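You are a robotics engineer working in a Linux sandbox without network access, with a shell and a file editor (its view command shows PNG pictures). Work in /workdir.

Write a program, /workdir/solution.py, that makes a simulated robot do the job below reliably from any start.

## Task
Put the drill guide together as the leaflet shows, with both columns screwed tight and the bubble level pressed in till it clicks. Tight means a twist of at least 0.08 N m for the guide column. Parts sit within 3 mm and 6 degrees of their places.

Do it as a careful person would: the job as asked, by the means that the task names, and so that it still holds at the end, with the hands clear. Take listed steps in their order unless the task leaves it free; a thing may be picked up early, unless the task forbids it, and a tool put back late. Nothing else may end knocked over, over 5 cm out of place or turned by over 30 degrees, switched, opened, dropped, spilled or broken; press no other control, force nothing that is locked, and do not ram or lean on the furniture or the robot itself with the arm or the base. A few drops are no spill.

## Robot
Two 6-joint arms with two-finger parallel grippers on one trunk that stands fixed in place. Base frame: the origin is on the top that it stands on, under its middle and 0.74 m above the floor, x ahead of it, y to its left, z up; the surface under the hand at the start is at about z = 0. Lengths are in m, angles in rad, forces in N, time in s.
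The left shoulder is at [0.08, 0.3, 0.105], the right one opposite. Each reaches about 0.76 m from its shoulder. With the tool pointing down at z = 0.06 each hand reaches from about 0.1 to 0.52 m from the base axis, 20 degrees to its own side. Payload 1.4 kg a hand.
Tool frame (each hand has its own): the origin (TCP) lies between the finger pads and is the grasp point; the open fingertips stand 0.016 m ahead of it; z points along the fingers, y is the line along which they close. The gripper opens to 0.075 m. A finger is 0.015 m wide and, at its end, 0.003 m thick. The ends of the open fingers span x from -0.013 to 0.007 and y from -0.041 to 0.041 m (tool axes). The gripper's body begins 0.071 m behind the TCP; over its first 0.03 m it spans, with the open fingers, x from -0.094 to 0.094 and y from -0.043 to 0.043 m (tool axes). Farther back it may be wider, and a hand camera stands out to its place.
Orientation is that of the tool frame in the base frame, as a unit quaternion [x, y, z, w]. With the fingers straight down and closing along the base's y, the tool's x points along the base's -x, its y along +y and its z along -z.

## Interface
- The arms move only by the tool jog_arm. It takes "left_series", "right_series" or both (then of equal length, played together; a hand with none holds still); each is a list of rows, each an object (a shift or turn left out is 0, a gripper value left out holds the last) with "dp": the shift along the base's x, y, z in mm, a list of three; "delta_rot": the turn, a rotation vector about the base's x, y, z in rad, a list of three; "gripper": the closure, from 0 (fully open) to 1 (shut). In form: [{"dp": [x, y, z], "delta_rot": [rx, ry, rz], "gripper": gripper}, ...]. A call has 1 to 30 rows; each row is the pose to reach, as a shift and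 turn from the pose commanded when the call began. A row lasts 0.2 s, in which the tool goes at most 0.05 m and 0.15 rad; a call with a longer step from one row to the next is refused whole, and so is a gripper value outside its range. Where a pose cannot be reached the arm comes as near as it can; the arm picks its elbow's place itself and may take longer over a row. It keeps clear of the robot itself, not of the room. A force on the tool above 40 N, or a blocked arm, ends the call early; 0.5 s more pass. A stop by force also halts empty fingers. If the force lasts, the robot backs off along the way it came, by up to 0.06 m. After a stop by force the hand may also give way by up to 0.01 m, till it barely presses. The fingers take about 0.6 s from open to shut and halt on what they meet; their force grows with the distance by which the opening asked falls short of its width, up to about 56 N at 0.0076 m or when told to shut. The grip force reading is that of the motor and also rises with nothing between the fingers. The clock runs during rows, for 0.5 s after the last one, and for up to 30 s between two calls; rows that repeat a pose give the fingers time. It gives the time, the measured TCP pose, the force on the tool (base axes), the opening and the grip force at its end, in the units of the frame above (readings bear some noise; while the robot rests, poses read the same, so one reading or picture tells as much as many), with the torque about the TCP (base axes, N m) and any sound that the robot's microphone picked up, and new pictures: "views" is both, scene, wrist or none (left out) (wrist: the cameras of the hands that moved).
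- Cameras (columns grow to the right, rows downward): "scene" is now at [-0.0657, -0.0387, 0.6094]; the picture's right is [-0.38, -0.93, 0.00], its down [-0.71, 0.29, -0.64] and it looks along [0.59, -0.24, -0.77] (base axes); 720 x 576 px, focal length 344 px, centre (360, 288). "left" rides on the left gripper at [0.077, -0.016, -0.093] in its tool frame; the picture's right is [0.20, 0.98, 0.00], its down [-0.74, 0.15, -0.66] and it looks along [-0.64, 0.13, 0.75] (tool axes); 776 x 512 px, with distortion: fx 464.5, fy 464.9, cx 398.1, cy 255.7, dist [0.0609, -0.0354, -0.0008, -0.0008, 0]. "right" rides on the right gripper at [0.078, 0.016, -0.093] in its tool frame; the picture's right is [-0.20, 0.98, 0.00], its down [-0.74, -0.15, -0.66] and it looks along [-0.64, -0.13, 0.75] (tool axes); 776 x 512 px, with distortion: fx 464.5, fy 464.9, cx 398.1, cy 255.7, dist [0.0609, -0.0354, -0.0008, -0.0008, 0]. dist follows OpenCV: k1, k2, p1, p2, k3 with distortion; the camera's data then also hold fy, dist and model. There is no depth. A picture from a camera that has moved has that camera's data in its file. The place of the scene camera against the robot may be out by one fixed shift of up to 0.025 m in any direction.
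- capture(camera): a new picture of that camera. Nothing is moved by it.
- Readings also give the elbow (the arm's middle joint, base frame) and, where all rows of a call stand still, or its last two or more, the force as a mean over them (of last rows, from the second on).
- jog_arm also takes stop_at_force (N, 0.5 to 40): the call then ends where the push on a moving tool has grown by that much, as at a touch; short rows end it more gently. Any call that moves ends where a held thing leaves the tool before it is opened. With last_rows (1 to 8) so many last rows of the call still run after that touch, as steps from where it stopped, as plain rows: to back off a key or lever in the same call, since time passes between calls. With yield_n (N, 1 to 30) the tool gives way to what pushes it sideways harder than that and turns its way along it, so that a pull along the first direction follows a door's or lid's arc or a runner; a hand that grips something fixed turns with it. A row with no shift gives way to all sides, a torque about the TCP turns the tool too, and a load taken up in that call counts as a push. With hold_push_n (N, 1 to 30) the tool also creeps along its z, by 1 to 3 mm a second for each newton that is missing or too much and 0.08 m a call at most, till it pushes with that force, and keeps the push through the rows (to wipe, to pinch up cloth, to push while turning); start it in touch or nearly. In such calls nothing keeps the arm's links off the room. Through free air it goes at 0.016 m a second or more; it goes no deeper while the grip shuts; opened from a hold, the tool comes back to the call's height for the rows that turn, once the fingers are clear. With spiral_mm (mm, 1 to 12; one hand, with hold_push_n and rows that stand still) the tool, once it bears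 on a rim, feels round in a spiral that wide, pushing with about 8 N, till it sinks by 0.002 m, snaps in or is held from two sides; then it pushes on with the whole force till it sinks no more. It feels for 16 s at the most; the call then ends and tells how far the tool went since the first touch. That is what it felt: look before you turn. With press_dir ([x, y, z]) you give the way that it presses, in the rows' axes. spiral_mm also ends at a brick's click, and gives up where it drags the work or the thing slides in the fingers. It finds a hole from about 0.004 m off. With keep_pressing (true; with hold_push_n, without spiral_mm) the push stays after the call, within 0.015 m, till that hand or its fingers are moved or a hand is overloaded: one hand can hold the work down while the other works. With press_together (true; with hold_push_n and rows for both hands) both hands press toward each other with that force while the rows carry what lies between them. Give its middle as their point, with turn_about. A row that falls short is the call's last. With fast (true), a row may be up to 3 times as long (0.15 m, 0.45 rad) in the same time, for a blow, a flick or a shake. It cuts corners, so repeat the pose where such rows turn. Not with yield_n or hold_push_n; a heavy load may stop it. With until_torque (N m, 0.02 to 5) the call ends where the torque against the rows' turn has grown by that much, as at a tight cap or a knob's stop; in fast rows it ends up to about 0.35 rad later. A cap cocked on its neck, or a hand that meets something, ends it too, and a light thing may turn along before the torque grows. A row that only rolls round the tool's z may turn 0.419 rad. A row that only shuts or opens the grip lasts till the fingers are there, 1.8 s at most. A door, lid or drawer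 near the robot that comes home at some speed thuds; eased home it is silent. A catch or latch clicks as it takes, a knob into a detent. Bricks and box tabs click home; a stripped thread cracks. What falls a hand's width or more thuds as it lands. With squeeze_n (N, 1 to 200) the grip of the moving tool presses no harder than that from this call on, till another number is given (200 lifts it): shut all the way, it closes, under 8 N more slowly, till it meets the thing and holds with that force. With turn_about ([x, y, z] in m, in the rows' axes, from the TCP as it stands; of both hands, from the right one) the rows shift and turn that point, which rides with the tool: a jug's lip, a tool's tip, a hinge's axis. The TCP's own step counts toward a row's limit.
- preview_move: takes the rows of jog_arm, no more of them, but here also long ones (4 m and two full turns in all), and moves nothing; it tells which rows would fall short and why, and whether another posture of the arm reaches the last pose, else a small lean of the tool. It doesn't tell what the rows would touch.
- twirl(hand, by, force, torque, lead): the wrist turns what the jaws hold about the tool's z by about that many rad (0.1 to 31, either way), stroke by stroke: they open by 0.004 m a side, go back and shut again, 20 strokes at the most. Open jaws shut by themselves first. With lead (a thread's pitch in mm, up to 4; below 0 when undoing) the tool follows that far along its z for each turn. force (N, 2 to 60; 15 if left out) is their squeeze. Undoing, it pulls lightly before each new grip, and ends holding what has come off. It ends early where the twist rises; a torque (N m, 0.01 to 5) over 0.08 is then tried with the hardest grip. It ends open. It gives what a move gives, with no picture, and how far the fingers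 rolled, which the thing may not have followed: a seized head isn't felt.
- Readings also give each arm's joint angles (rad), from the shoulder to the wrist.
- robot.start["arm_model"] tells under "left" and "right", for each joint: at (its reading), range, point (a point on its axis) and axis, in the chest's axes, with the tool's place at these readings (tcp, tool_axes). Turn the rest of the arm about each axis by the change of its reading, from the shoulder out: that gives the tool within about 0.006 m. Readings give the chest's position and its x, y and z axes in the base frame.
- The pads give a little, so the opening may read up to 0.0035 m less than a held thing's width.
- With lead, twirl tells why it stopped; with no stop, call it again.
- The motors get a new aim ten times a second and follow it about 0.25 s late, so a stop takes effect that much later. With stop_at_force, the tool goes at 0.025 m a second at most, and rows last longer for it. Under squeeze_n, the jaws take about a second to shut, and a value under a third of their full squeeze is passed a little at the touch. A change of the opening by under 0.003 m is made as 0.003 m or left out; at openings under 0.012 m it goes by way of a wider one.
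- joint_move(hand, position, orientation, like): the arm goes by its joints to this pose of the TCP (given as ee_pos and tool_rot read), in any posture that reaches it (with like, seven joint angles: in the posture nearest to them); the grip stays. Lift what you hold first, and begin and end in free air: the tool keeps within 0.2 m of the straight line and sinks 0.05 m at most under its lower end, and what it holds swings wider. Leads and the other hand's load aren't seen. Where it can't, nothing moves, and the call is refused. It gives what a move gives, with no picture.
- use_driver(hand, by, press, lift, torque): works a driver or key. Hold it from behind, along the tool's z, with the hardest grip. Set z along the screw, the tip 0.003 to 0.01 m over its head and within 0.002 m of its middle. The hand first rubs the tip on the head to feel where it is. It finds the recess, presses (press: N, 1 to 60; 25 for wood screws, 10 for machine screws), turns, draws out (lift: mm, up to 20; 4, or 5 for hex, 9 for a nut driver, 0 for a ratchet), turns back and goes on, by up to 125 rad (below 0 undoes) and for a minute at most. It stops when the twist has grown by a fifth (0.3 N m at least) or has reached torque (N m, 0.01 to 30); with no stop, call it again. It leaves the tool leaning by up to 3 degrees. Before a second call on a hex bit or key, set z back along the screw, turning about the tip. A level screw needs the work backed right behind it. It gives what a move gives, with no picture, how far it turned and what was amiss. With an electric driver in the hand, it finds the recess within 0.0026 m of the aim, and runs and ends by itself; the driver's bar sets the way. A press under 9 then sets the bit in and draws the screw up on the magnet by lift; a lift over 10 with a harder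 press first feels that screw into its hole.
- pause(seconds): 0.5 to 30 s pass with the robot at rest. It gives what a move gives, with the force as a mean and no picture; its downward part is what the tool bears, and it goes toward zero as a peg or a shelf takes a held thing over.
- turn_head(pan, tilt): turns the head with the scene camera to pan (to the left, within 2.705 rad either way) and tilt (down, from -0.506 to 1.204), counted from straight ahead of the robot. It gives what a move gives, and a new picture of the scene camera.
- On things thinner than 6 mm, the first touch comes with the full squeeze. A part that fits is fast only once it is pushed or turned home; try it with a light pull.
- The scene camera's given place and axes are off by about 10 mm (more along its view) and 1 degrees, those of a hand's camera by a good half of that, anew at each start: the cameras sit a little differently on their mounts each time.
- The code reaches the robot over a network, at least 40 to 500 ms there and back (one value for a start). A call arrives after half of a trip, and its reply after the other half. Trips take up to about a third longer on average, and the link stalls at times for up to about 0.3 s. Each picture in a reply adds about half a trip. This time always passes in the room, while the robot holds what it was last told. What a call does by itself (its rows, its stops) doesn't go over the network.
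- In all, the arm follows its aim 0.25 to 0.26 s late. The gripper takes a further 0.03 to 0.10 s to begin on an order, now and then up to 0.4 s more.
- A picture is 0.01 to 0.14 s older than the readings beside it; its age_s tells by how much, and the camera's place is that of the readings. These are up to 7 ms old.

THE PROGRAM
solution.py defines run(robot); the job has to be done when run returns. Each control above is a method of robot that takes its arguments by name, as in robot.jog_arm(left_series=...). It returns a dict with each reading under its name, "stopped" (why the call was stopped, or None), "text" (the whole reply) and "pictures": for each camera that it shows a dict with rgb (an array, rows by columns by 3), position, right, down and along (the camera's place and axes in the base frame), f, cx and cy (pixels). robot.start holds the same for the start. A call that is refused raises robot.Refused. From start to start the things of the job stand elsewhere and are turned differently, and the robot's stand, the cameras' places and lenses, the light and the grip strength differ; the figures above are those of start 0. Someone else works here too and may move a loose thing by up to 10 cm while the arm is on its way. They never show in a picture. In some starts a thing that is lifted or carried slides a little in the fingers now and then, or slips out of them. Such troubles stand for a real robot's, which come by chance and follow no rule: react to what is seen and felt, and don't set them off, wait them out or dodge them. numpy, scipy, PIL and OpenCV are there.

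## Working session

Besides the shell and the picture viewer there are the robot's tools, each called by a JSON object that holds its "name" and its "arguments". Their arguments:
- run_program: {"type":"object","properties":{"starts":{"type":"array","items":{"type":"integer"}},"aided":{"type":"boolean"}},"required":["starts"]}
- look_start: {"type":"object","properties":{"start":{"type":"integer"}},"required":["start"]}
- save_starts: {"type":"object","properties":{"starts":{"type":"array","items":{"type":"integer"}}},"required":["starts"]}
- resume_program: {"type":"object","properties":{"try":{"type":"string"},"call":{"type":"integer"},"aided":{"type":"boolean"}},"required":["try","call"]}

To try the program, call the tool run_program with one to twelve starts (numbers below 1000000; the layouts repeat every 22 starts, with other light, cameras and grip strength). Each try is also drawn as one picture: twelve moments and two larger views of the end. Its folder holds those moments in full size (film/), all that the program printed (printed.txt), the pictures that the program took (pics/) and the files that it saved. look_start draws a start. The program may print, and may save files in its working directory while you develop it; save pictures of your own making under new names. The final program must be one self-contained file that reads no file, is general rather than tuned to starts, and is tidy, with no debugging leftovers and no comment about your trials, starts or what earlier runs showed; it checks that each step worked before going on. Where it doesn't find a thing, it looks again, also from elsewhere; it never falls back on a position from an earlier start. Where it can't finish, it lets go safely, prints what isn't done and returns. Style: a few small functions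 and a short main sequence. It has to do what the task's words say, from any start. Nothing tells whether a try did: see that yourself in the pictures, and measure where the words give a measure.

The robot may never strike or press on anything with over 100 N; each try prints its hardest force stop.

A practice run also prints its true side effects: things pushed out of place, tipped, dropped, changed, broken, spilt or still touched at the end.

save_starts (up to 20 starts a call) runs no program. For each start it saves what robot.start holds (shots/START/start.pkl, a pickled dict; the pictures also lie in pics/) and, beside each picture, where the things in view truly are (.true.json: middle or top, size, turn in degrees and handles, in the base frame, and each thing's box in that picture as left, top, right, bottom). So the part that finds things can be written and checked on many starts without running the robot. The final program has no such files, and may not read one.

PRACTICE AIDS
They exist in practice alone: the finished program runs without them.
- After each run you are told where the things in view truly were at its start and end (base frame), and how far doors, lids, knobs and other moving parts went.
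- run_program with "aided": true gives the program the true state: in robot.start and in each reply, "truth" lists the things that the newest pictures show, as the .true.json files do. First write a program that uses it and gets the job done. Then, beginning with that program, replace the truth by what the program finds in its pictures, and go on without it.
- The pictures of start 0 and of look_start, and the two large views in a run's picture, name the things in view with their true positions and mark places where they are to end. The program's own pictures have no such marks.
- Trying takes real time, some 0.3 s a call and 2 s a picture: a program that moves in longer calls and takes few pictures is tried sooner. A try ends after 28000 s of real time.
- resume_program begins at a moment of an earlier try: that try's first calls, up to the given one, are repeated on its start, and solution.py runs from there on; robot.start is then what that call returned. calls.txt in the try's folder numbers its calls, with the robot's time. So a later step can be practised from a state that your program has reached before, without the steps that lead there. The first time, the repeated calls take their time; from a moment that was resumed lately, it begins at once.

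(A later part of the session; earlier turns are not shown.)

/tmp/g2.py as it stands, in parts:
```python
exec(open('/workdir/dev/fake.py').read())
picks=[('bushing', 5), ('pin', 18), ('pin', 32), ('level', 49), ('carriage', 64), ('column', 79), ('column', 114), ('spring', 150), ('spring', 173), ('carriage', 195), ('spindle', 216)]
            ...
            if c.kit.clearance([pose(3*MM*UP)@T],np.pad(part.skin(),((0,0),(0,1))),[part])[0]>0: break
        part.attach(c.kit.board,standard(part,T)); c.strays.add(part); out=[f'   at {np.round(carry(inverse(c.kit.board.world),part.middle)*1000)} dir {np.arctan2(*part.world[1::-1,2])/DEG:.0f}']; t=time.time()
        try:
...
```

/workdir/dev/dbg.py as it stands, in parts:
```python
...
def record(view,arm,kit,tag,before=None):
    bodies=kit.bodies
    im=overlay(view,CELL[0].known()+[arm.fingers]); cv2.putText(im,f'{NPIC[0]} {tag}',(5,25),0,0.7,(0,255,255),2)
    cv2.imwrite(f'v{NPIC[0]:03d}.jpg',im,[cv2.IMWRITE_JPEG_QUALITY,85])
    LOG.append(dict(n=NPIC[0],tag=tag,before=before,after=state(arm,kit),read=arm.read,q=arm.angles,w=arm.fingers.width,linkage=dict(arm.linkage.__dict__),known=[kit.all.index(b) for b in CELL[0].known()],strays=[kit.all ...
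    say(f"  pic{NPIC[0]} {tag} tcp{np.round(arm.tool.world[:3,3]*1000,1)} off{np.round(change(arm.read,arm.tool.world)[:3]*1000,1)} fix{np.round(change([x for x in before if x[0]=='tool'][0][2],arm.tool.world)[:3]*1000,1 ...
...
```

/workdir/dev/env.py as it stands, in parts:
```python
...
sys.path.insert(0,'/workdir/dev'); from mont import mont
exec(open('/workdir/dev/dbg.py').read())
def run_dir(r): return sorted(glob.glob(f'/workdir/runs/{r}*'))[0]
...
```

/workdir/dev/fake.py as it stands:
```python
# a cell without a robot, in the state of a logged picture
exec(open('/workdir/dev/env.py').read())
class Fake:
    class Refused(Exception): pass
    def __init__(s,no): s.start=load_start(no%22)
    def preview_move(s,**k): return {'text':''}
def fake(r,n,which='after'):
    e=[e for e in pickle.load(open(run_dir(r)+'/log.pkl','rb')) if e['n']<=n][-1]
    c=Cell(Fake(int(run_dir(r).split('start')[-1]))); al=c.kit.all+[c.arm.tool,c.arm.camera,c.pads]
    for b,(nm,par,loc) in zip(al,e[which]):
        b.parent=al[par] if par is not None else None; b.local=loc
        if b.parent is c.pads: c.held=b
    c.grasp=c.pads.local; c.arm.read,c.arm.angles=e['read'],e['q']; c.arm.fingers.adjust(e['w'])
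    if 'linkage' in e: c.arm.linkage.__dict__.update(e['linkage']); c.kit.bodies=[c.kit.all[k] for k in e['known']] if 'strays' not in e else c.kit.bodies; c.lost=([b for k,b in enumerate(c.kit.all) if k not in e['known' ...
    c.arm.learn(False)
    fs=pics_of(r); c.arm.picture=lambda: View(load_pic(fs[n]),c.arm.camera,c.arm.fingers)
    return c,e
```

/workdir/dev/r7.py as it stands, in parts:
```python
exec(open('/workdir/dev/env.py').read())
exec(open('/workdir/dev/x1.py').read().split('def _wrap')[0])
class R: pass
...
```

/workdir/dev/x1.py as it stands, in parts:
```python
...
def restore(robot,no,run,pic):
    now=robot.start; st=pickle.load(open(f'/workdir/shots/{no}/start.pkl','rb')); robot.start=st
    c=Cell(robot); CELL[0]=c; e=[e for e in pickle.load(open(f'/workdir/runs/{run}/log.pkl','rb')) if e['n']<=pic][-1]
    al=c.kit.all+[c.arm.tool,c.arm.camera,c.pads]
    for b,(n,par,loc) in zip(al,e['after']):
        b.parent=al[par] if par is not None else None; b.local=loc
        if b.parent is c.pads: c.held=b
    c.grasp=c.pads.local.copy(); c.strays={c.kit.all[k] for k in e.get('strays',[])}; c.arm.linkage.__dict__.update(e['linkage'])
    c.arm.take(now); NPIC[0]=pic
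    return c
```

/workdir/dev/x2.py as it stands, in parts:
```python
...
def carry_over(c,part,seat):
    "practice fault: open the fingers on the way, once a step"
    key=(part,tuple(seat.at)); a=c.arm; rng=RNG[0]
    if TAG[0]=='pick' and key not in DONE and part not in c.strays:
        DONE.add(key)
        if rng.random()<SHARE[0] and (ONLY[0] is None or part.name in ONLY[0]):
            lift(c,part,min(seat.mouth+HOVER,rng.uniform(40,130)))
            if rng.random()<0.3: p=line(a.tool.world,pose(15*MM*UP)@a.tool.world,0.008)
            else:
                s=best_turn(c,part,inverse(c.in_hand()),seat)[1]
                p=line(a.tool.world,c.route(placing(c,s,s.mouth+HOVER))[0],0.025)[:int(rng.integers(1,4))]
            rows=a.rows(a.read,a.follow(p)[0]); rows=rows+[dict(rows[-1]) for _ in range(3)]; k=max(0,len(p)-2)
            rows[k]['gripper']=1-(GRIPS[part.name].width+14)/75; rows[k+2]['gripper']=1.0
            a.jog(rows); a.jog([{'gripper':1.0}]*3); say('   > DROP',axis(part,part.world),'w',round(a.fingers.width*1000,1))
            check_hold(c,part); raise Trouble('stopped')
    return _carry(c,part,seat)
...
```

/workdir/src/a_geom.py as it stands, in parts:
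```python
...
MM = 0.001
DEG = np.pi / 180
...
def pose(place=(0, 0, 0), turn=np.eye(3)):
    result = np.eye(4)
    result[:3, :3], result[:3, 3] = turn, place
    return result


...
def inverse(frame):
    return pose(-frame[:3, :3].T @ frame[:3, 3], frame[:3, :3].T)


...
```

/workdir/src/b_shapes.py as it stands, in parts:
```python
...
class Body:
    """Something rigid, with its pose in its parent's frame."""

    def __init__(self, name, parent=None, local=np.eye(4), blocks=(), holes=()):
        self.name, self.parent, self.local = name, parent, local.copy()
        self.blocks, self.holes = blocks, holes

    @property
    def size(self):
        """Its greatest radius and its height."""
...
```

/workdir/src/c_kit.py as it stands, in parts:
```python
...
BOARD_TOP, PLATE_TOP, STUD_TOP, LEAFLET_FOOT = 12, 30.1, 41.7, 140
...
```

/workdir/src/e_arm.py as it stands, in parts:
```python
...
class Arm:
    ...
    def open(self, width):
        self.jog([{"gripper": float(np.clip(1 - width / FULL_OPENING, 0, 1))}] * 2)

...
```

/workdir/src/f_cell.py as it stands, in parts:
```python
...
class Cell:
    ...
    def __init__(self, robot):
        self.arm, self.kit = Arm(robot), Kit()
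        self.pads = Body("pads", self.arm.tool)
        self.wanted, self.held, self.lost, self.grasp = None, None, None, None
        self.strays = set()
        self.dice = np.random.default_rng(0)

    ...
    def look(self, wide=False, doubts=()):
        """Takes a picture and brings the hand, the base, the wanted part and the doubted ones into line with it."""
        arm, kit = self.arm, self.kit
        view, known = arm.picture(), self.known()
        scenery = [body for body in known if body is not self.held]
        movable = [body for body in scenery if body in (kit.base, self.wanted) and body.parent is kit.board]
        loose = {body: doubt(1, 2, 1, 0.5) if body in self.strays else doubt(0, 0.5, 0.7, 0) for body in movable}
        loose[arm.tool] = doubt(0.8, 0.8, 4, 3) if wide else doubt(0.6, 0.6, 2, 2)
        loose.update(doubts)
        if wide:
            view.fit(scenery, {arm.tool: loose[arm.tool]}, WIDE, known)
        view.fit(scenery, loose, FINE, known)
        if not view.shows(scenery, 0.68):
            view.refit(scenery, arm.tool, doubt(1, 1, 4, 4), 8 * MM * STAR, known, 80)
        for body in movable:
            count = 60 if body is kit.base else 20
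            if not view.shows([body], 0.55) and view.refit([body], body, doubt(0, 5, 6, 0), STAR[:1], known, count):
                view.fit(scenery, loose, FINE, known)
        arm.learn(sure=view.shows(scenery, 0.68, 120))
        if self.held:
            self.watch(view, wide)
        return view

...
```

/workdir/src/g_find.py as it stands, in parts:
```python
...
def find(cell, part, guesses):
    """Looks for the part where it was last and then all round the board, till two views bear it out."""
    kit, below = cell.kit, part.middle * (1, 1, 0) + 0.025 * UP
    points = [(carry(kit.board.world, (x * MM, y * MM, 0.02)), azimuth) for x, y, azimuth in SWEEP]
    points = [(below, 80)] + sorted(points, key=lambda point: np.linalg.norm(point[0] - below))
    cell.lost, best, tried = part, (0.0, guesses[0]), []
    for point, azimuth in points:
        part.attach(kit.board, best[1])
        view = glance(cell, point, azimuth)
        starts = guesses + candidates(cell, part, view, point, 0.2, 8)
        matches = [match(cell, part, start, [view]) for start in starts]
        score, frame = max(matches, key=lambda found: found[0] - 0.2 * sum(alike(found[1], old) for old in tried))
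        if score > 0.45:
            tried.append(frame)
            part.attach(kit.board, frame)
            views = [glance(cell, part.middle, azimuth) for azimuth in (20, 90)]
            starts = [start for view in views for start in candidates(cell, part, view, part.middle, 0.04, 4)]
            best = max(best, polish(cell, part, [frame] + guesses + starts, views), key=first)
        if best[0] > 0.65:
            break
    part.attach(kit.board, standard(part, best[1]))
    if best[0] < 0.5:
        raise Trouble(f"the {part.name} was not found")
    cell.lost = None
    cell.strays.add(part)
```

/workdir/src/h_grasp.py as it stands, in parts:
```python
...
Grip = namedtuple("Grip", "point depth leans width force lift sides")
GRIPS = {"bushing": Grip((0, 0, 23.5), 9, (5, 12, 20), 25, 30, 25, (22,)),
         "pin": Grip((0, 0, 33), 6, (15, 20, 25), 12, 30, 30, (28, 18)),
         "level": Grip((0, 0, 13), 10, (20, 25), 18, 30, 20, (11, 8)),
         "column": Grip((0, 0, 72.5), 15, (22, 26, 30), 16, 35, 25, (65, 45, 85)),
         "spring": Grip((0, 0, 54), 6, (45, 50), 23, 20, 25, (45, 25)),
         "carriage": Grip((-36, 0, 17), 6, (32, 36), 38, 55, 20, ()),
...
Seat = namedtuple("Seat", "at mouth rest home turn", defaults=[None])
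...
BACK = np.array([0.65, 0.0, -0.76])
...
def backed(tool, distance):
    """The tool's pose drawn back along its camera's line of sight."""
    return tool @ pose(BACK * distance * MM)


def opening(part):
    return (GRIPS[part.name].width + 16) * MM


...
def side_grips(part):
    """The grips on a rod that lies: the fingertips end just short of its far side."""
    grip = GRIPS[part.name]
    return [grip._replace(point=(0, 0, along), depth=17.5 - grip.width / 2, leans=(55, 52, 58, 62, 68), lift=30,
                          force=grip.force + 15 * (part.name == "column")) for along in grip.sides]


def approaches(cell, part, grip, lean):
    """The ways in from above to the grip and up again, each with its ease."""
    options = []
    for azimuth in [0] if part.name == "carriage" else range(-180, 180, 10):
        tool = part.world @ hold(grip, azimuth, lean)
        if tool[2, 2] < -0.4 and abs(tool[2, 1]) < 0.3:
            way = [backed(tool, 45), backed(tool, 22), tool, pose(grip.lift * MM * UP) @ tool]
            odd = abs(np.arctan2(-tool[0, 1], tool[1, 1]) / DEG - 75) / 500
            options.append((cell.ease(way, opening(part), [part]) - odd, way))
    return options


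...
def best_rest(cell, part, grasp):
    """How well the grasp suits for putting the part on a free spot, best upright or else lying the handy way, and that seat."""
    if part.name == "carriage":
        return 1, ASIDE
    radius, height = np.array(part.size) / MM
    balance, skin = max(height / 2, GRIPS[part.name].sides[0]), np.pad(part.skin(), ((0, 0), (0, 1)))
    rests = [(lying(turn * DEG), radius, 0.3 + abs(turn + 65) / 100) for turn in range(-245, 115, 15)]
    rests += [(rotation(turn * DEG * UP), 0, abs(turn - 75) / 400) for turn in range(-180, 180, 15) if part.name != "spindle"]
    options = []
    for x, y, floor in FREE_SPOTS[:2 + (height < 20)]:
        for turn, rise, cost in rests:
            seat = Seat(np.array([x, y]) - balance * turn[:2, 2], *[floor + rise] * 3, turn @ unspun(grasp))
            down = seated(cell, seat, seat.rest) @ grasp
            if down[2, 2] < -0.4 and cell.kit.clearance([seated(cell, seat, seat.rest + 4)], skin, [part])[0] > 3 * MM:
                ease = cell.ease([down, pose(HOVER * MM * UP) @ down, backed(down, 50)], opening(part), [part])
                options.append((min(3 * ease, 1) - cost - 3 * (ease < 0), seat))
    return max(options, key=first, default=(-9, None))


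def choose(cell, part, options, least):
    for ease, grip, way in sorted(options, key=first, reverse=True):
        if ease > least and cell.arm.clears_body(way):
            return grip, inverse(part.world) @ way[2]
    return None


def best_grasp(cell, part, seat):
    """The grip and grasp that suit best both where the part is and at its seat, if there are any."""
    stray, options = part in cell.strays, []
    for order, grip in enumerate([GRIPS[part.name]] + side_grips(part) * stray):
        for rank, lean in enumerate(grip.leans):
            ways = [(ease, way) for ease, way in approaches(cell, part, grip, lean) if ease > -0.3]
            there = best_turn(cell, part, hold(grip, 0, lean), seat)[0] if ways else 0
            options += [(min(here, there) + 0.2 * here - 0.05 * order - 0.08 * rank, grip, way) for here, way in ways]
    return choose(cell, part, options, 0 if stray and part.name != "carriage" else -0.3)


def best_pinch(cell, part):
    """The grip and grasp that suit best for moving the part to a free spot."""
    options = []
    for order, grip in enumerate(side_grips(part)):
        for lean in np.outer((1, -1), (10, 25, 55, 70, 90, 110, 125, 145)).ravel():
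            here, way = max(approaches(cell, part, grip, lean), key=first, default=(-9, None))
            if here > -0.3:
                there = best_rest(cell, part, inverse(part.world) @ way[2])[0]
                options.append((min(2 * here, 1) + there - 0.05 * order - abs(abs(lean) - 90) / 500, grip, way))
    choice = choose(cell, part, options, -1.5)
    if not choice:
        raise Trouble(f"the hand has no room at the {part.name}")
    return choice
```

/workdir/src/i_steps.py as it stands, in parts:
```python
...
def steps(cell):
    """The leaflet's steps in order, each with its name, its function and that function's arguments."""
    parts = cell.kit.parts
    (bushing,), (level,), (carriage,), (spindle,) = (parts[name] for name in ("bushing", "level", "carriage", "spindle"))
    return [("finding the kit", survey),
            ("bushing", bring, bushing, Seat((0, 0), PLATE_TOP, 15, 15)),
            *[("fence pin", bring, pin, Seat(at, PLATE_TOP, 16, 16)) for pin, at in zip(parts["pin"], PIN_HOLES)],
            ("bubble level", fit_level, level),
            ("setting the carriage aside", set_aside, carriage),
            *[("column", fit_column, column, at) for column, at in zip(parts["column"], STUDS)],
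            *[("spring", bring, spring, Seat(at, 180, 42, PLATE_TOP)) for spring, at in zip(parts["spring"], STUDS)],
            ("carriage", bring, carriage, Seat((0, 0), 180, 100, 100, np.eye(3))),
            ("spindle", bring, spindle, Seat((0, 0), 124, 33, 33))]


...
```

```bash
cd /workdir && python - <<'E'
def sub(p,a,b,n=1):
    s=open(p).read(); assert s.count(a)==n,(p,a,s.count(a)); open(p,'w').write(s.replace(a,b))
p='src/h_grasp.py'
sub(p,'''    """The tool's pose drawn back along its camera's line of sight."""
    return tool @ pose(BACK * distance * MM)''','''    """The tool's pose drawn back along its camera's line of sight, always rising a little."""
    return pose(np.maximum(tool[:3, :3] @ BACK, (-1, -1, 0.15)) * distance * MM) @ tool''')
sub(p,"(GRIPS[part.name].width + 16) * MM","(GRIPS[part.name].width + (12 if part.stray else 17)) * MM")
sub(p,"25, 30, 25, (22,))","25, 30, 25, (24, 20))")
sub(p,"(28, 18))","(31, 21, 11))")
sub(p,"(11, 8))","(11, 6))")
sub(p,"(65, 45, 85))","(65, 45, 85, 105))")
sub(p,"(45, 25))","(45, 60, 30, 15))")
sub(p,"(110,))","(110, 77))")
sub(p,"abs(tool[2, 1]) < 0.3:","abs(tool[2, 1]) < 0.55:")
sub(p,'''            odd = abs(np.arctan2(-tool[0, 1], tool[1, 1]) / DEG - 75) / 500
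''','''            odd = abs(np.arctan2(-tool[0, 1], tool[1, 1]) / DEG - 75) / (1500 if part.stray else 500) + abs(tool[2, 1]) / 2
''')
sub(p,"FREE_SPOTS[:2 + (height < 20)]","FREE_SPOTS[:2 + (height < 30)]")
sub(p,"    stray, options = part in cell.strays, []\n","    options = []\n")
sub(p,"side_grips(part) * stray","side_grips(part) * part.stray")
sub(p,"0 if stray and","0 if part.stray and")
sub(p,"if here > -0.3:","if here > -0.9:")
sub(p,"options, -1.5)","options, -3)")
sub(p,"- 3 * (ease < 0)","- 3 * (ease < -0.2)")
sub(p,"(10, 25, 55, 70, 90, 110, 125, 145)","(10, 25, 40, 55, 70, 90, 110, 125, 145)")
sub(p,'''            here, way = max(approaches(cell, part, grip, lean), key=first, default=(-9, None))
            if here > -0.9:
                there = best_rest(cell, part, inverse(part.world) @ way[2])[0]
                options.append((min(2 * here, 1) + there - 0.05 * order - abs(abs(lean) - 90) / 500, grip, way))
    choice = choose(cell, part, options, -3)
''','''            here, way = max(approaches(cell, part, grip, lean), key=first, default=(-9, None))
            if here > -0.9:
                there = best_rest(cell, part, inverse(part.world) @ way[2])[0]
                options.append((min(2 * here, 1) + there - 0.1 * order - abs(abs(lean) - 90) / 500, grip, way))
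    choice = choose(cell, part, options, -2.5)
''')
sub('src/b_shapes.py','''        self.blocks, self.holes = blocks, holes
''','''        self.blocks, self.holes, self.stray = blocks, holes, False
''')
sub('src/b_shapes.py','''    """Something rigid, with its pose in its parent's frame."""''','''    """Something rigid, with its pose in its parent's frame. A stray part is one that has left its packing."""''')
sub('src/f_cell.py','        self.strays = set()\n','')
sub('src/f_cell.py','if body in self.strays else','if body.stray else')
sub('src/g_find.py','''    cell.lost = None
    cell.strays.add(part)
''','''    cell.lost, part.stray = None, True
''')
sub('src/i_steps.py','    cell.strays.add(part)\n','    part.stray = True\n')
sub('src/i_steps.py','Seat((0, 0), PLATE_TOP, 15, 15)','Seat((0, 0), PLATE_TOP, 17.5, 15)')
sub('dev/dbg.py','strays=[kit.all.index(b) for b in CELL[0].strays]','strays=[k for k,b in enumerate(kit.all) if b.stray]')
sub('dev/x1.py',"c.strays={c.kit.all[k] for k in e.get('strays',[])};","[setattr(c.kit.all[k],'stray',True) for k in e.get('strays',[])];")
sub('dev/fake.py',"c.strays={c.kit.all[k] for k in e.get('strays',[])}","[setattr(c.kit.all[k],'stray',True) for k in e.get('strays',[])]")
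sub('dev/x2.py',"part not in c.strays","not part.stray")
sub('/tmp/g2.py',"c.strays.add(part)","part.stray=True")
E
(timeout 570 python /tmp/g2.py 1 > /tmp/o1.txt 2>&1 &); timeout 570 python /tmp/g2.py 2 > /tmp/o2.txt 2>&1; sleep 15; cat /tmp/o1.txt /tmp/o2.txt | sed 's/ r[0-9]\/[0-3]s//g'
```

```text
bushing [at 23.5 az 80 lean 12] 1s
   at [-350. -157.   13.] dir 111 the hand has no room at the bushing 2s
   at [-271.  -81.   14.] dir -90 the hand has no room at the bushing 2s
pin [at 33 az 80 lean 15] 1s
   at [-85. -29.  18.] dir 4 P[at 11 az 4 lean 110] rest 0.70 dir -65 G[at 31 az -65 lean 55] seat 0.97 8s
   at [-121. -109.   18.] dir 25 P[at 31 az 25 lean 90] rest 0.70 dir -65 G[at 31 az -65 lean 55] seat 0.97 13s
pin [at 33 az 80 lean 15] 1s
   at [-147. -103.   18.] dir -103 G[at 31 az -103 lean 55] seat 0.97 5s
   at [-151.  -24.   18.] dir -120 P[at 31 az 60 lean 90] rest 0.70 dir -65 G[at 31 az -65 lean 55] seat 0.97 9s
level [at 13 az 70 lean 20] 1s
   at [201. -83.  21.] dir -124 P[at 11 az 56 lean 55] rest 0.70 dir -65 G[at 11 az -65 lean 55] seat 0.34 11s
   at [ 66. -74.  20.] dir -90 P[at 6 az -90 lean 145] rest -0.50 dir 55 P[at 11 az 55 lean 90] rest 0.70 dir -65 G[at 11 az -65 lean 55] seat 0.34 14s
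carriage [at 17 az -0 lean 32] 0s
column [at 72.5 az 80 lean 22] 1s
   at [-89.  84.  20.] dir 40 P[at 45 az 40 lean 90] rest 0.70 dir -65 G[at 105 az -65 lean 55] seat 0.97 14s
   at [-62.  60.  50.] dir 103 P[at 65 az 103 lean 90] rest 0.70 dir -65 G[at 105 az -65 lean 55] seat 0.97 16s
column [at 72.5 az 80 lean 22] 2s
   at [-98.  15.  20.] dir 114 P[at 105 az 114 lean 70] r3/9s rest 0.70 dir -65 G[at 105 az -65 lean 55] seat 0.97 22s
   at [-241.   17.   20.] dir 31 P[at 65 az 31 lean 90] rest 0.70 dir -65 G[at 105 az -65 lean 55] seat 0.97 12s
spring [at 54 az 80 lean 45] 2s
   at [-178.   75.   23.] dir 23 P[at 30 az 23 lean 90] rest 0.70 dir -65 G[at 45 az -65 lean 55] seat 0.97 15s
   at [-62.  50.  54.] dir -129 P[at 60 az 51 lean 70] rest 0.70 dir -65 G[at 45 az -65 lean 55] seat 0.97 12s
spring [at 54 az 80 lean 45] 1s
   at [-241.   93.   23.] dir -119 P[at 45 az 61 lean 55] rest 1.00 dir -149 G[at 54 az 71 lean 45] seat 0.97 20s
   at [-220.  -10.   23.] dir -89 P[at 45 az 91 lean 55] rest 1.00 dir -149 G[at 54 az 71 lean 45] seat 0.97 24s
carriage [at 17 az -0 lean 36] 0s
spindle [at 110 az 60 lean 58] 2s
   at [142.  46.  26.] dir 62 P[at 77 az 62 lean 125] r3/5s rest 0.55 dir -50 G[at 110 az -50 lean 58] seat 0.93 13s
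   at [226.  11.  26.] dir 23 the hand has no room at the spindle 3s
bushing [at 23.5 az 80 lean 12] 1s
   at [-231. -102.   25.] dir -106 P[at 24 az -106 lean 55] rest 1.00 dir -49 G[at 23.5 az 71 lean 12] seat 0.88 21s
   at [-188.  -92.   26.] dir -90 P[at 20 az -70 lean 145] rest -0.50 dir 55 P[at 24 az 55 lean 90] rest 0.70 dir -65 P[at 24 az -65 lean 55] rest 1.00 dir -49 G[at 23.5 az 71 lean 12] seat 0.88 31s
pin [at 33 az 80 lean 15] 1s
   at [-162.  -20.   18.] dir -3 P[at 31 az -3 lean 90] rest 0.70 dir -65 G[at 31 az -65 lean 55] seat 0.97 10s
   at [-199. -149.    6.] dir -99 G[at 31 az -99 lean 58] seat 0.76 4s
pin [at 33 az 80 lean 15] 1s
   at [-157.   -8.   18.] dir -102 P[at 31 az 78 lean 70] rest 0.70 dir -65 G[at 31 az -65 lean 55] seat 0.97 9s
   at [ -97. -155.    6.] dir -78 G[at 31 az -78 lean 58] seat 0.76 3s
level [at 13 az 70 lean 20] 1s
   at [ 69. -60.  21.] dir 154 P[at 11 az -26 lean 90] rest 0.70 dir -65 G[at 11 az -65 lean 55] seat 0.34 10s
   at [ 126. -107.   20.] dir -90 P[at 6 az -90 lean 145] rest -0.50 dir 55 P[at 11 az 55 lean 90] rest 0.70 dir -65 G[at 11 az -65 lean 55] seat 0.34 15s
carriage [at 17 az -0 lean 32] 0s
column [at 72.5 az 80 lean 22] 1s
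   at [-160.   56.   20.] dir -26 P[at 65 az -26 lean 90] rest 0.70 dir -65 G[at 105 az -65 lean 55] seat 0.97 11s
   at [-192.   54.   20.] dir 59 P[at 105 az 59 lean 90] r4/8s rest 0.70 dir -65 G[at 105 az -65 lean 55] seat 0.97 18s
column [at 72.5 az 80 lean 22] 1s
   at [-238.   85.   20.] dir 24 G[at 45 az 24 lean 68] seat 0.97 2s
   at [-215.   46.   20.] dir 47 P[at 105 az 47 lean 90] rest 0.70 dir -65 G[at 105 az -65 lean 55] seat 0.97 12s
spring [at 54 az 80 lean 45] 1s
   at [-167.   54.   23.] dir -64 P[at 15 az 116 lean 90] rest 0.70 dir -65 G[at 45 az -65 lean 55] seat 0.97 16s
   at [-225.   17.   23.] dir 17 P[at 15 az 17 lean 125] rest 0.55 dir -50 G[at 60 az -50 lean 58] seat 0.97 17s
spring [at 54 az 80 lean 45] 1s
   at [-224.   30.   23.] dir -2 P[at 45 az -2 lean 90] rest 0.70 dir -65 G[at 45 az -65 lean 55] seat 0.97 19s
   at [-244.   74.   23.] dir -104 P[at 60 az 76 lean 55] rest 1.00 dir -149 G[at 54 az 71 lean 45] seat 0.97 19s
carriage [at 17 az -0 lean 36] 0s
spindle [at 110 az 60 lean 58] 2s
   at [215. -18.  26.] dir -91 G[at 110 az -91 lean 55] seat 0.88 4s
   at [228.  38.  26.] dir 35 the hand has no room at the spindle 3s
```

```bash
cd /workdir && cat b.sh && wc -l src/*.py dev/x*.py dev/dbg.py && cat src/a_geom.py src/b_shapes.py src/c_kit.py
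```

```text
#!/bin/bash
# dev build: b.sh dev/xN.py
cd /workdir && cat src/[a-y]_*.py dev/dbg.py dev/x1.py "$@" > solution.py && python -m py_compile solution.py
   98 src/a_geom.py
  193 src/b_shapes.py
   61 src/c_kit.py
  194 src/d_vision.py
  157 src/e_arm.py
  125 src/f_cell.py
  169 src/g_find.py
  129 src/h_grasp.py
  296 src/i_steps.py
   14 src/z_main.py
   54 dev/x1.py
   37 dev/x2.py
    9 dev/x3.py
   25 dev/x4.py
    2 dev/x5.py
   46 dev/dbg.py
 1609 total
"""Puts the drill guide together with the right arm, guided by its hand camera.

Each picture is matched with a model of the kit, edge by edge. That gives the true pose of the
hand, of the parts and of the part in the fingers, so every move is aimed by what is seen.
"""
from collections import namedtuple

import cv2
import numpy as np
from scipy.ndimage import gaussian_filter1d
from scipy.spatial import ConvexHull
from scipy.spatial.transform import Rotation

MM = 0.001
DEG = np.pi / 180
UP = np.array([0.0, 0.0, 1.0])


class Trouble(Exception):
    """A step cannot be finished."""


# ---------------------------------------------------------------- poses

def rotation(vector):
    return cv2.Rodrigues(np.asarray(vector, float))[0]


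def rotvec(matrix):
    return Rotation.from_matrix(matrix).as_rotvec()


def pose(place=(0, 0, 0), turn=np.eye(3)):
    result = np.eye(4)
    result[:3, :3], result[:3, 3] = turn, place
    return result


def upright(x, y, z, yaw=0.0):
    return pose((x, y, z), rotation(yaw * UP))


def inverse(frame):
    return pose(-frame[:3, :3].T @ frame[:3, 3], frame[:3, :3].T)


def carry(frame, points):
    return np.asarray(points) @ frame[:3, :3].T + frame[:3, 3]


def unit(vectors):
    return vectors / (np.linalg.norm(vectors, axis=-1, keepdims=True) + 1e-12)


def heading(frame):
    return np.arctan2(frame[1, 0], frame[0, 0])


def first(option):
    return option[0]


def change(start, end):
    """The shift and the turn that lead from one pose to another."""
    return np.r_[end[:3, 3] - start[:3, 3], rotvec(end[:3, :3] @ start[:3, :3].T)]


def changed(frame, step):
    return pose(frame[:3, 3] + step[:3], rotation(step[3:]) @ frame[:3, :3])


def between(start, end, share):
    return changed(start, share * change(start, end))


def apart(start, end):
    """The distance and the angle between two poses."""
    cosine = (np.trace(end[:3, :3] @ start[:3, :3].T) - 1) / 2
    return np.linalg.norm(end[:3, 3] - start[:3, 3]), np.arccos(np.clip(cosine, -1, 1))


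def line(start, end, stride):
    """Poses along the straight way, the end included."""
    distance, angle = apart(start, end)
    count = int(max(distance / stride, angle / min(0.12, 6 * stride))) + 1
    return [between(start, end, k / count) for k in range(1, count + 1)]


def aim(azimuth, lean):
    """Tool axes: fingers down, leaned towards the azimuth, closing level and across it."""
    return rotation(azimuth * UP) @ rotation((0, -lean, 0)) @ np.diag([-1.0, 1.0, -1.0])


def lying(direction):
    """The axes of a rod that lies with its top in that direction and its x downward."""
    return rotation(direction * UP) @ rotation((0, np.pi / 2, 0))


# ---------------------------------------------------------------- shapes

# How the colour changes from inside a part to outside it; zero allows any change.
DARK, PALE, ANY = (0.58, 0.58, 0.58), (-0.58, -0.58, -0.58), (0.0, 0.0, 0.0)
TEAL, ORANGE, YELLOW, GREEN = (0.85, -0.35, -0.35), (-0.6, 0.55, 0.55), (-0.4, -0.3, 0.9), (0.8, -0.6, 0.0)


def edge_rows(points, along, outward, tint, comb=0.0):
    """Edge samples, one per row: point, tangent, outward direction, tint, coil pitch."""
    columns = [np.broadcast_to(c, points.shape) for c in (points, along, outward, tint)]
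    return np.hstack(columns + [np.full((len(points), 1), comb)])


class Solid:
    """A convex shape, given by the normals of its faces and its extent along them."""

    def __init__(self, faces, extent):
        self.faces, self.extent = faces, extent

    def hides(self, eye, points, margin):
        """Whether the shape, grown by the margin, lies between the eye and each point."""
        room = self.extent + margin - self.faces @ eye
        rate = (points - eye) @ self.faces.T
        cross = room / np.where(np.abs(rate) < 1e-9, 1e-9, rate)
        enter = np.where(rate < -1e-9, cross, 0).max(1)
        return enter < np.where(rate < -1e-9, 1, cross).min(1)


class Block(Solid):
    """An upright prism with rounded corners, given in mm; a rod if it is all corner. Its two bevels may differ."""

    def __init__(self, radius, low, high, tint, at=(0, 0), half=None, bevel=0.0, comb=0.0, gap=3.0):
        self.radius, self.low, self.high = radius * MM, low * MM, high * MM
        self.tint, self.bevels, self.comb, self.gap = tint, np.full(2, bevel) * MM, comb * MM, gap * MM
        self.at = np.array(at) * MM
        self.core = np.array(half or (radius, radius)) * MM - self.radius
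        self.rim, self.out = self.trace()
        angles = np.arange(24) * np.pi / 12
        walls = np.c_[np.cos(angles), np.sin(angles)]
        super().__init__(np.r_[np.c_[walls, np.zeros(24)], [UP, -UP]],
                         np.r_[walls @ self.at + np.abs(walls) @ self.core + self.radius, self.high, -self.low])

    def trace(self):
        """Points round the prism and their outward normals."""
        count = 4 * max(4, int(np.ceil(np.pi / 2 * self.radius / self.gap))) if self.radius else 0
        angles = (np.arange(count) + 0.5) * 2 * np.pi / max(count, 1)
        out = [np.c_[np.cos(angles), np.sin(angles)]]
        rim = [np.sign(out[0]) * self.core + self.radius * out[0]]
        for normal in np.r_[np.eye(2), -np.eye(2)]:
            span = np.abs(normal[::-1]) * self.core
            count = int(2 * span.max() / self.gap)
            steps = (np.arange(count)[:, None] + 0.5) * 2 / max(count, 1) - 1
            rim.append(normal * (self.core + self.radius) + steps * span)
            out.append(np.tile(normal, (count, 1)))
        return [np.pad(np.vstack(rows), ((0, 0), (0, 1))) for rows in ([r + self.at for r in rim], out)]

    def edges(self, eye):
        """The outline seen from the eye, and the creases of an unbevelled block."""
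        rows = [self.sides(eye)]
        along = np.cross(UP, self.out)
        for height, sign, bevel in zip((self.low, self.high), (-1, 1), self.bevels):
            points = self.rim + height * UP
            front = ((eye - points) * self.out).sum(1)
            above = sign * (eye[2] - height)
            flat = (np.abs(front) > abs(above))[:, None]
            points = points - bevel * np.where(flat, self.out, sign * UP)
            outward = unit(self.out + sign * UP)
            rows.append(edge_rows(points, along, outward, self.tint)[(front > 0) != (above > 0)])
            if above > 0 and not bevel:
                rows.append(edge_rows(points, along, outward, ANY)[front > 0])
        return np.vstack(rows)

    def sides(self, eye):
        count = max(2, int((self.high - self.low) / self.gap))
        heights = np.linspace(self.low + self.bevels[0] + MM, self.high - self.bevels[1] - MM, count)
        rows = []
        for sign in (1, -1):
            centre = self.at
            for _ in range(3):
                sight = eye[:2] - centre
                graze = np.arccos(min(0.99, self.radius / np.linalg.norm(sight)))
                angle = np.arctan2(sight[1], sight[0]) + sign * graze
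                normal = np.array([np.cos(angle), np.sin(angle), 0.0])
                centre = self.at + np.sign(normal[:2]) * self.core
            foot = np.r_[centre, 0] + self.radius * normal
            rows.append(edge_rows(foot + heights[:, None] * UP, UP, normal, self.tint, self.comb))
        return np.vstack(rows)

    def distance(self, points):
        level = np.linalg.norm(np.maximum(np.abs(points[:, :2] - self.at) - self.core, 0), axis=1) - self.radius
        upward = np.maximum(points[:, 2] - self.high, self.low - points[:, 2])
        return np.where((level > 0) & (upward > 0), np.hypot(level, upward), np.maximum(level, upward))


class Hole(Block):
    """The bevelled mouth of a bore in a top face."""

    def __init__(self, radius, height, at=(0, 0), bevel=0.8):
        super().__init__(radius, height - bevel, height, DARK, at, bevel=bevel, gap=2.0)

    def edges(self, eye):
        above = eye[2] - self.high
        front = ((eye - self.rim) * self.out).sum(1)
        points = self.rim + np.where((front > above)[:, None], self.high * UP + self.bevels[1] * self.out, self.low * UP)
        steep = above > 0.2 * np.linalg.norm(eye[:2] - self.at)
        return edge_rows(points, np.cross(UP, self.out), self.out, DARK)[:len(points) * steep]


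class Body:
    """Something rigid, with its pose in its parent's frame. A stray part is one that has left its packing."""

    def __init__(self, name, parent=None, local=np.eye(4), blocks=(), holes=()):
        self.name, self.parent, self.local = name, parent, local.copy()
        self.blocks, self.holes, self.stray = blocks, holes, False

    @property
    def size(self):
        """Its greatest radius and its height."""
        return max(block.radius + block.core.max() for block in self.blocks), max(block.high for block in self.blocks)

    @property
    def middle(self):
        return carry(self.world, self.size[1] / 2 * UP)

    @property
    def world(self):
        return self.parent.world @ self.local if self.parent else self.local

    def chain(self):
        return [self] + (self.parent.chain() if self.parent else [])

    def attach(self, parent, world=None):
        world = self.world if world is None else world
        self.parent, self.local = parent, inverse(parent.world) @ world if parent else world

    def edges(self, eye):
        """Edge samples in the body's frame that its own blocks leave in view."""
        rows = np.vstack([block.edges(eye) for block in self.blocks])
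        for block in self.blocks:
            rows = rows[~block.hides(eye, rows[:, :3], -0.5 * MM - block.bevels.max() / 2)]
        return np.vstack([rows] + [hole.edges(eye) for hole in self.holes])

    def hides(self, eye, points, margin):
        into = inverse(self.world)
        return np.any([block.hides(carry(into, eye), carry(into, points), margin) for block in self.blocks], axis=0)

    def distance(self, points):
        points = carry(inverse(self.world), points)
        return np.min([block.distance(points) for block in self.blocks], axis=0)

    def skin(self):
        """Points all over the body's walls, in its own frame."""
        return np.vstack([block.rim[::int(7 * MM / block.gap)] + height * UP for block in self.blocks
                          for height in np.linspace(block.low, block.high, 2 + int(100 * (block.high - block.low)))])


class Fingers(Body):
    """Both fingers, in the tool's frame."""

    # outer root, outer knee, outer tip, near and far corner of the pad's tip, far and near corner of its root
    CORNERS = MM * np.array([[6.1, 23.9, -51.5], [6.1, 7.5, -12.4], [5.9, 2.7, 15.6], [4.9, 0.1, 15.5],
                             [-7.6, -0.4, 13.1], [-57.6, 2.7, -43.1], [4.7, 2.7, -50.9]])
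    ROOT = MM * np.array([[10, 0, -62], [10, 28, -62], [-70, 0, -62], [-50, 28, -62], [10, 28, -48]])
    width = 0.075

    def placed(self, points, side):
        return (points + (0, self.width / 2, 0)) * (1, side, 1)

    def hulls(self):
        parts = self.CORNERS[1:5], np.r_[self.CORNERS[[0, 1, 3, 4, 5, 6]], self.ROOT]
        return [self.placed(part, side) for part in parts for side in (1, -1)]

    def adjust(self, width):
        self.width = width
        planes = [ConvexHull(hull).equations for hull in self.hulls()]
        self.blocks = [Solid(rows[:, :3], -rows[:, 3]) for rows in planes]

    def edges(self, eye):
        rows = []
        for side in (1, -1):
            corners = self.placed(self.CORNERS, side)
            lines = [(0, 1, 14), (1, 2, 6), (2, 3, 2)]
            if side * eye[1] < self.width / 2 - 4 * MM:
                lines += [(3, 4, 4), (4, 5, 16)]
            for first, last, count in lines:
                start, along = corners[first], corners[last] - corners[first]
                outward = unit(np.cross(along, start - eye))
                outward *= np.sign(outward @ (start - corners.mean(0)))
                points = start + np.linspace(0.12, 0.88, count)[:, None] * along
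                rows.append(edge_rows(points, unit(along), outward, DARK))
        return np.vstack(rows)


# ---------------------------------------------------------------- the kit (mm)

BOARD_TOP, PLATE_TOP, STUD_TOP, LEAFLET_FOOT = 12, 30.1, 41.7, 140
STUDS, PIN_HOLES, RECESS = ((48, 0), (-48, 0)), ((24, 36), (-24, 36)), (0, -34)
PEGS = (7.5, (-123, 2)), (7.5, (-188, 2)), (3.5, (-150, 65)), (3.5, (-225, 65))

SHAPES = {
    "board": ([Block(0, 1.4, BOARD_TOP, PALE, half=(250, 110), gap=6),
               Block(3.2, BOARD_TOP, 19.9, DARK, (-215, -62), (17, 17)),
               Block(3.2, BOARD_TOP, 25.7, DARK, (-140, -62), (38, 13))]
              + [Block(radius, BOARD_TOP, 26, DARK, at) for radius, at in PEGS], []),
    "base": ([Block(10.3, 14.4, PLATE_TOP, TEAL, half=(75, 50))]
             + [Block(4, PLATE_TOP, STUD_TOP, ANY, at, bevel=0.9) for at in STUDS],
             [Hole(9.4, PLATE_TOP, at, 0.5) for at in ((0, 0), RECESS)]
             + [Hole(6.25, PLATE_TOP, at, 0.5) for at in PIN_HOLES]),
    "bushing": ([Block(9, 0, 15, YELLOW, bevel=1.0, gap=2), Block(12.85, 15, 27.2, YELLOW, bevel=0.8, gap=2)],
                [Hole(4.5, 27.2, bevel=1.75)]),
    "pin": ([Block(5.9, 0, 42.2, DARK, bevel=1.15, gap=1.5)], []),
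    "level": ([Block(8.9, 0, 15.4, YELLOW, bevel=0.9, gap=1.5), Block(6.9, 15.2, 15.4, GREEN, bevel=0.01, gap=1.5)], []),
    "column": ([Block(8, 0, 150.2, ANY, bevel=(0, 1.6), gap=2), Block(4.2, 0, 0.2, DARK, bevel=0.01, gap=1)], []),
    "spring": ([Block(11.4, 0.6, 69.6, DARK, bevel=0.8, comb=5.5, gap=2)], []),
    "carriage": ([Block(12.6, 0.3, 24, ORANGE, half=(66, 19))], [Hole(8.4, 24, at, 1.3) for at in STUDS + ((0, 0),)]),
    "stand": ([Block(25.9, 0, 62, ANY)], []),
    "spindle": ([Block(4, 0, 62, ANY, bevel=2.0, gap=2), Block(8, 62, 91, ANY, bevel=0.8, gap=2),
                 Block(14, 91, 99, DARK, bevel=0.8, gap=2), Block(10.2, 95, 126.5, DARK, bevel=0.8, gap=6)], []),
}

# Where the parts are packed on the board: only the places to look at first.
PACKING = {"base": [(0, 30, 12)], "bushing": [(-215, -62, 12)], "pin": [(-117, -62, 12), (-163, -62, 12)],
           "level": [(140, -68, 12)], "column": [(-150, 65, 12), (-225, 65, 12)],
           "spring": [(-123, 2, 12), (-188, 2, 12)], "carriage": [(180, -12, 12)],
           "stand": [(200, 68, 12)], "spindle": [(200, 68, 16)]}


class Kit:
    """The board and all the parts."""

    def __init__(self):
        self.board = Body("board", None, np.eye(4), *SHAPES["board"])
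        self.parts = {name: [Body(name, self.board, pose(np.array(at) * MM), *SHAPES[name]) for at in places]
                      for name, places in PACKING.items()}
        self.base = self.parts["base"][0]
        self.bodies = [self.board] + [part for parts in self.parts.values() for part in parts]

    def floor(self, points):
        """The height of the table, the board or the base's plate under each point."""
        heights = np.zeros(len(points))
        for body in self.bodies[:2]:
            slab, local = body.blocks[0], carry(inverse(body.world), points) * (1, 1, 0)
            heights[slab.distance(local + slab.high * UP) < 1e-6] = body.world[2, 3] + slab.high
        return heights

    def clearance(self, tools, spheres, ignore=()):
        """For each tool pose, the gap from the spheres to the table, the leaflet's side and the bodies."""
        tools = np.array(tools)
        points = (spheres[:, :3] @ tools[:, :3, :3].transpose(0, 2, 1) + tools[:, None, :3, 3]).reshape(-1, 3)
        _, y, z = carry(inverse(self.board.world), points).T
        gaps = [z, LEAFLET_FOOT * MM + 0.36 * z - y] + [b.distance(points) for b in self.bodies if b not in ignore]
        return (np.min(gaps, axis=0).reshape(len(tools), -1) - spheres[:, 3]).min(1)
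```

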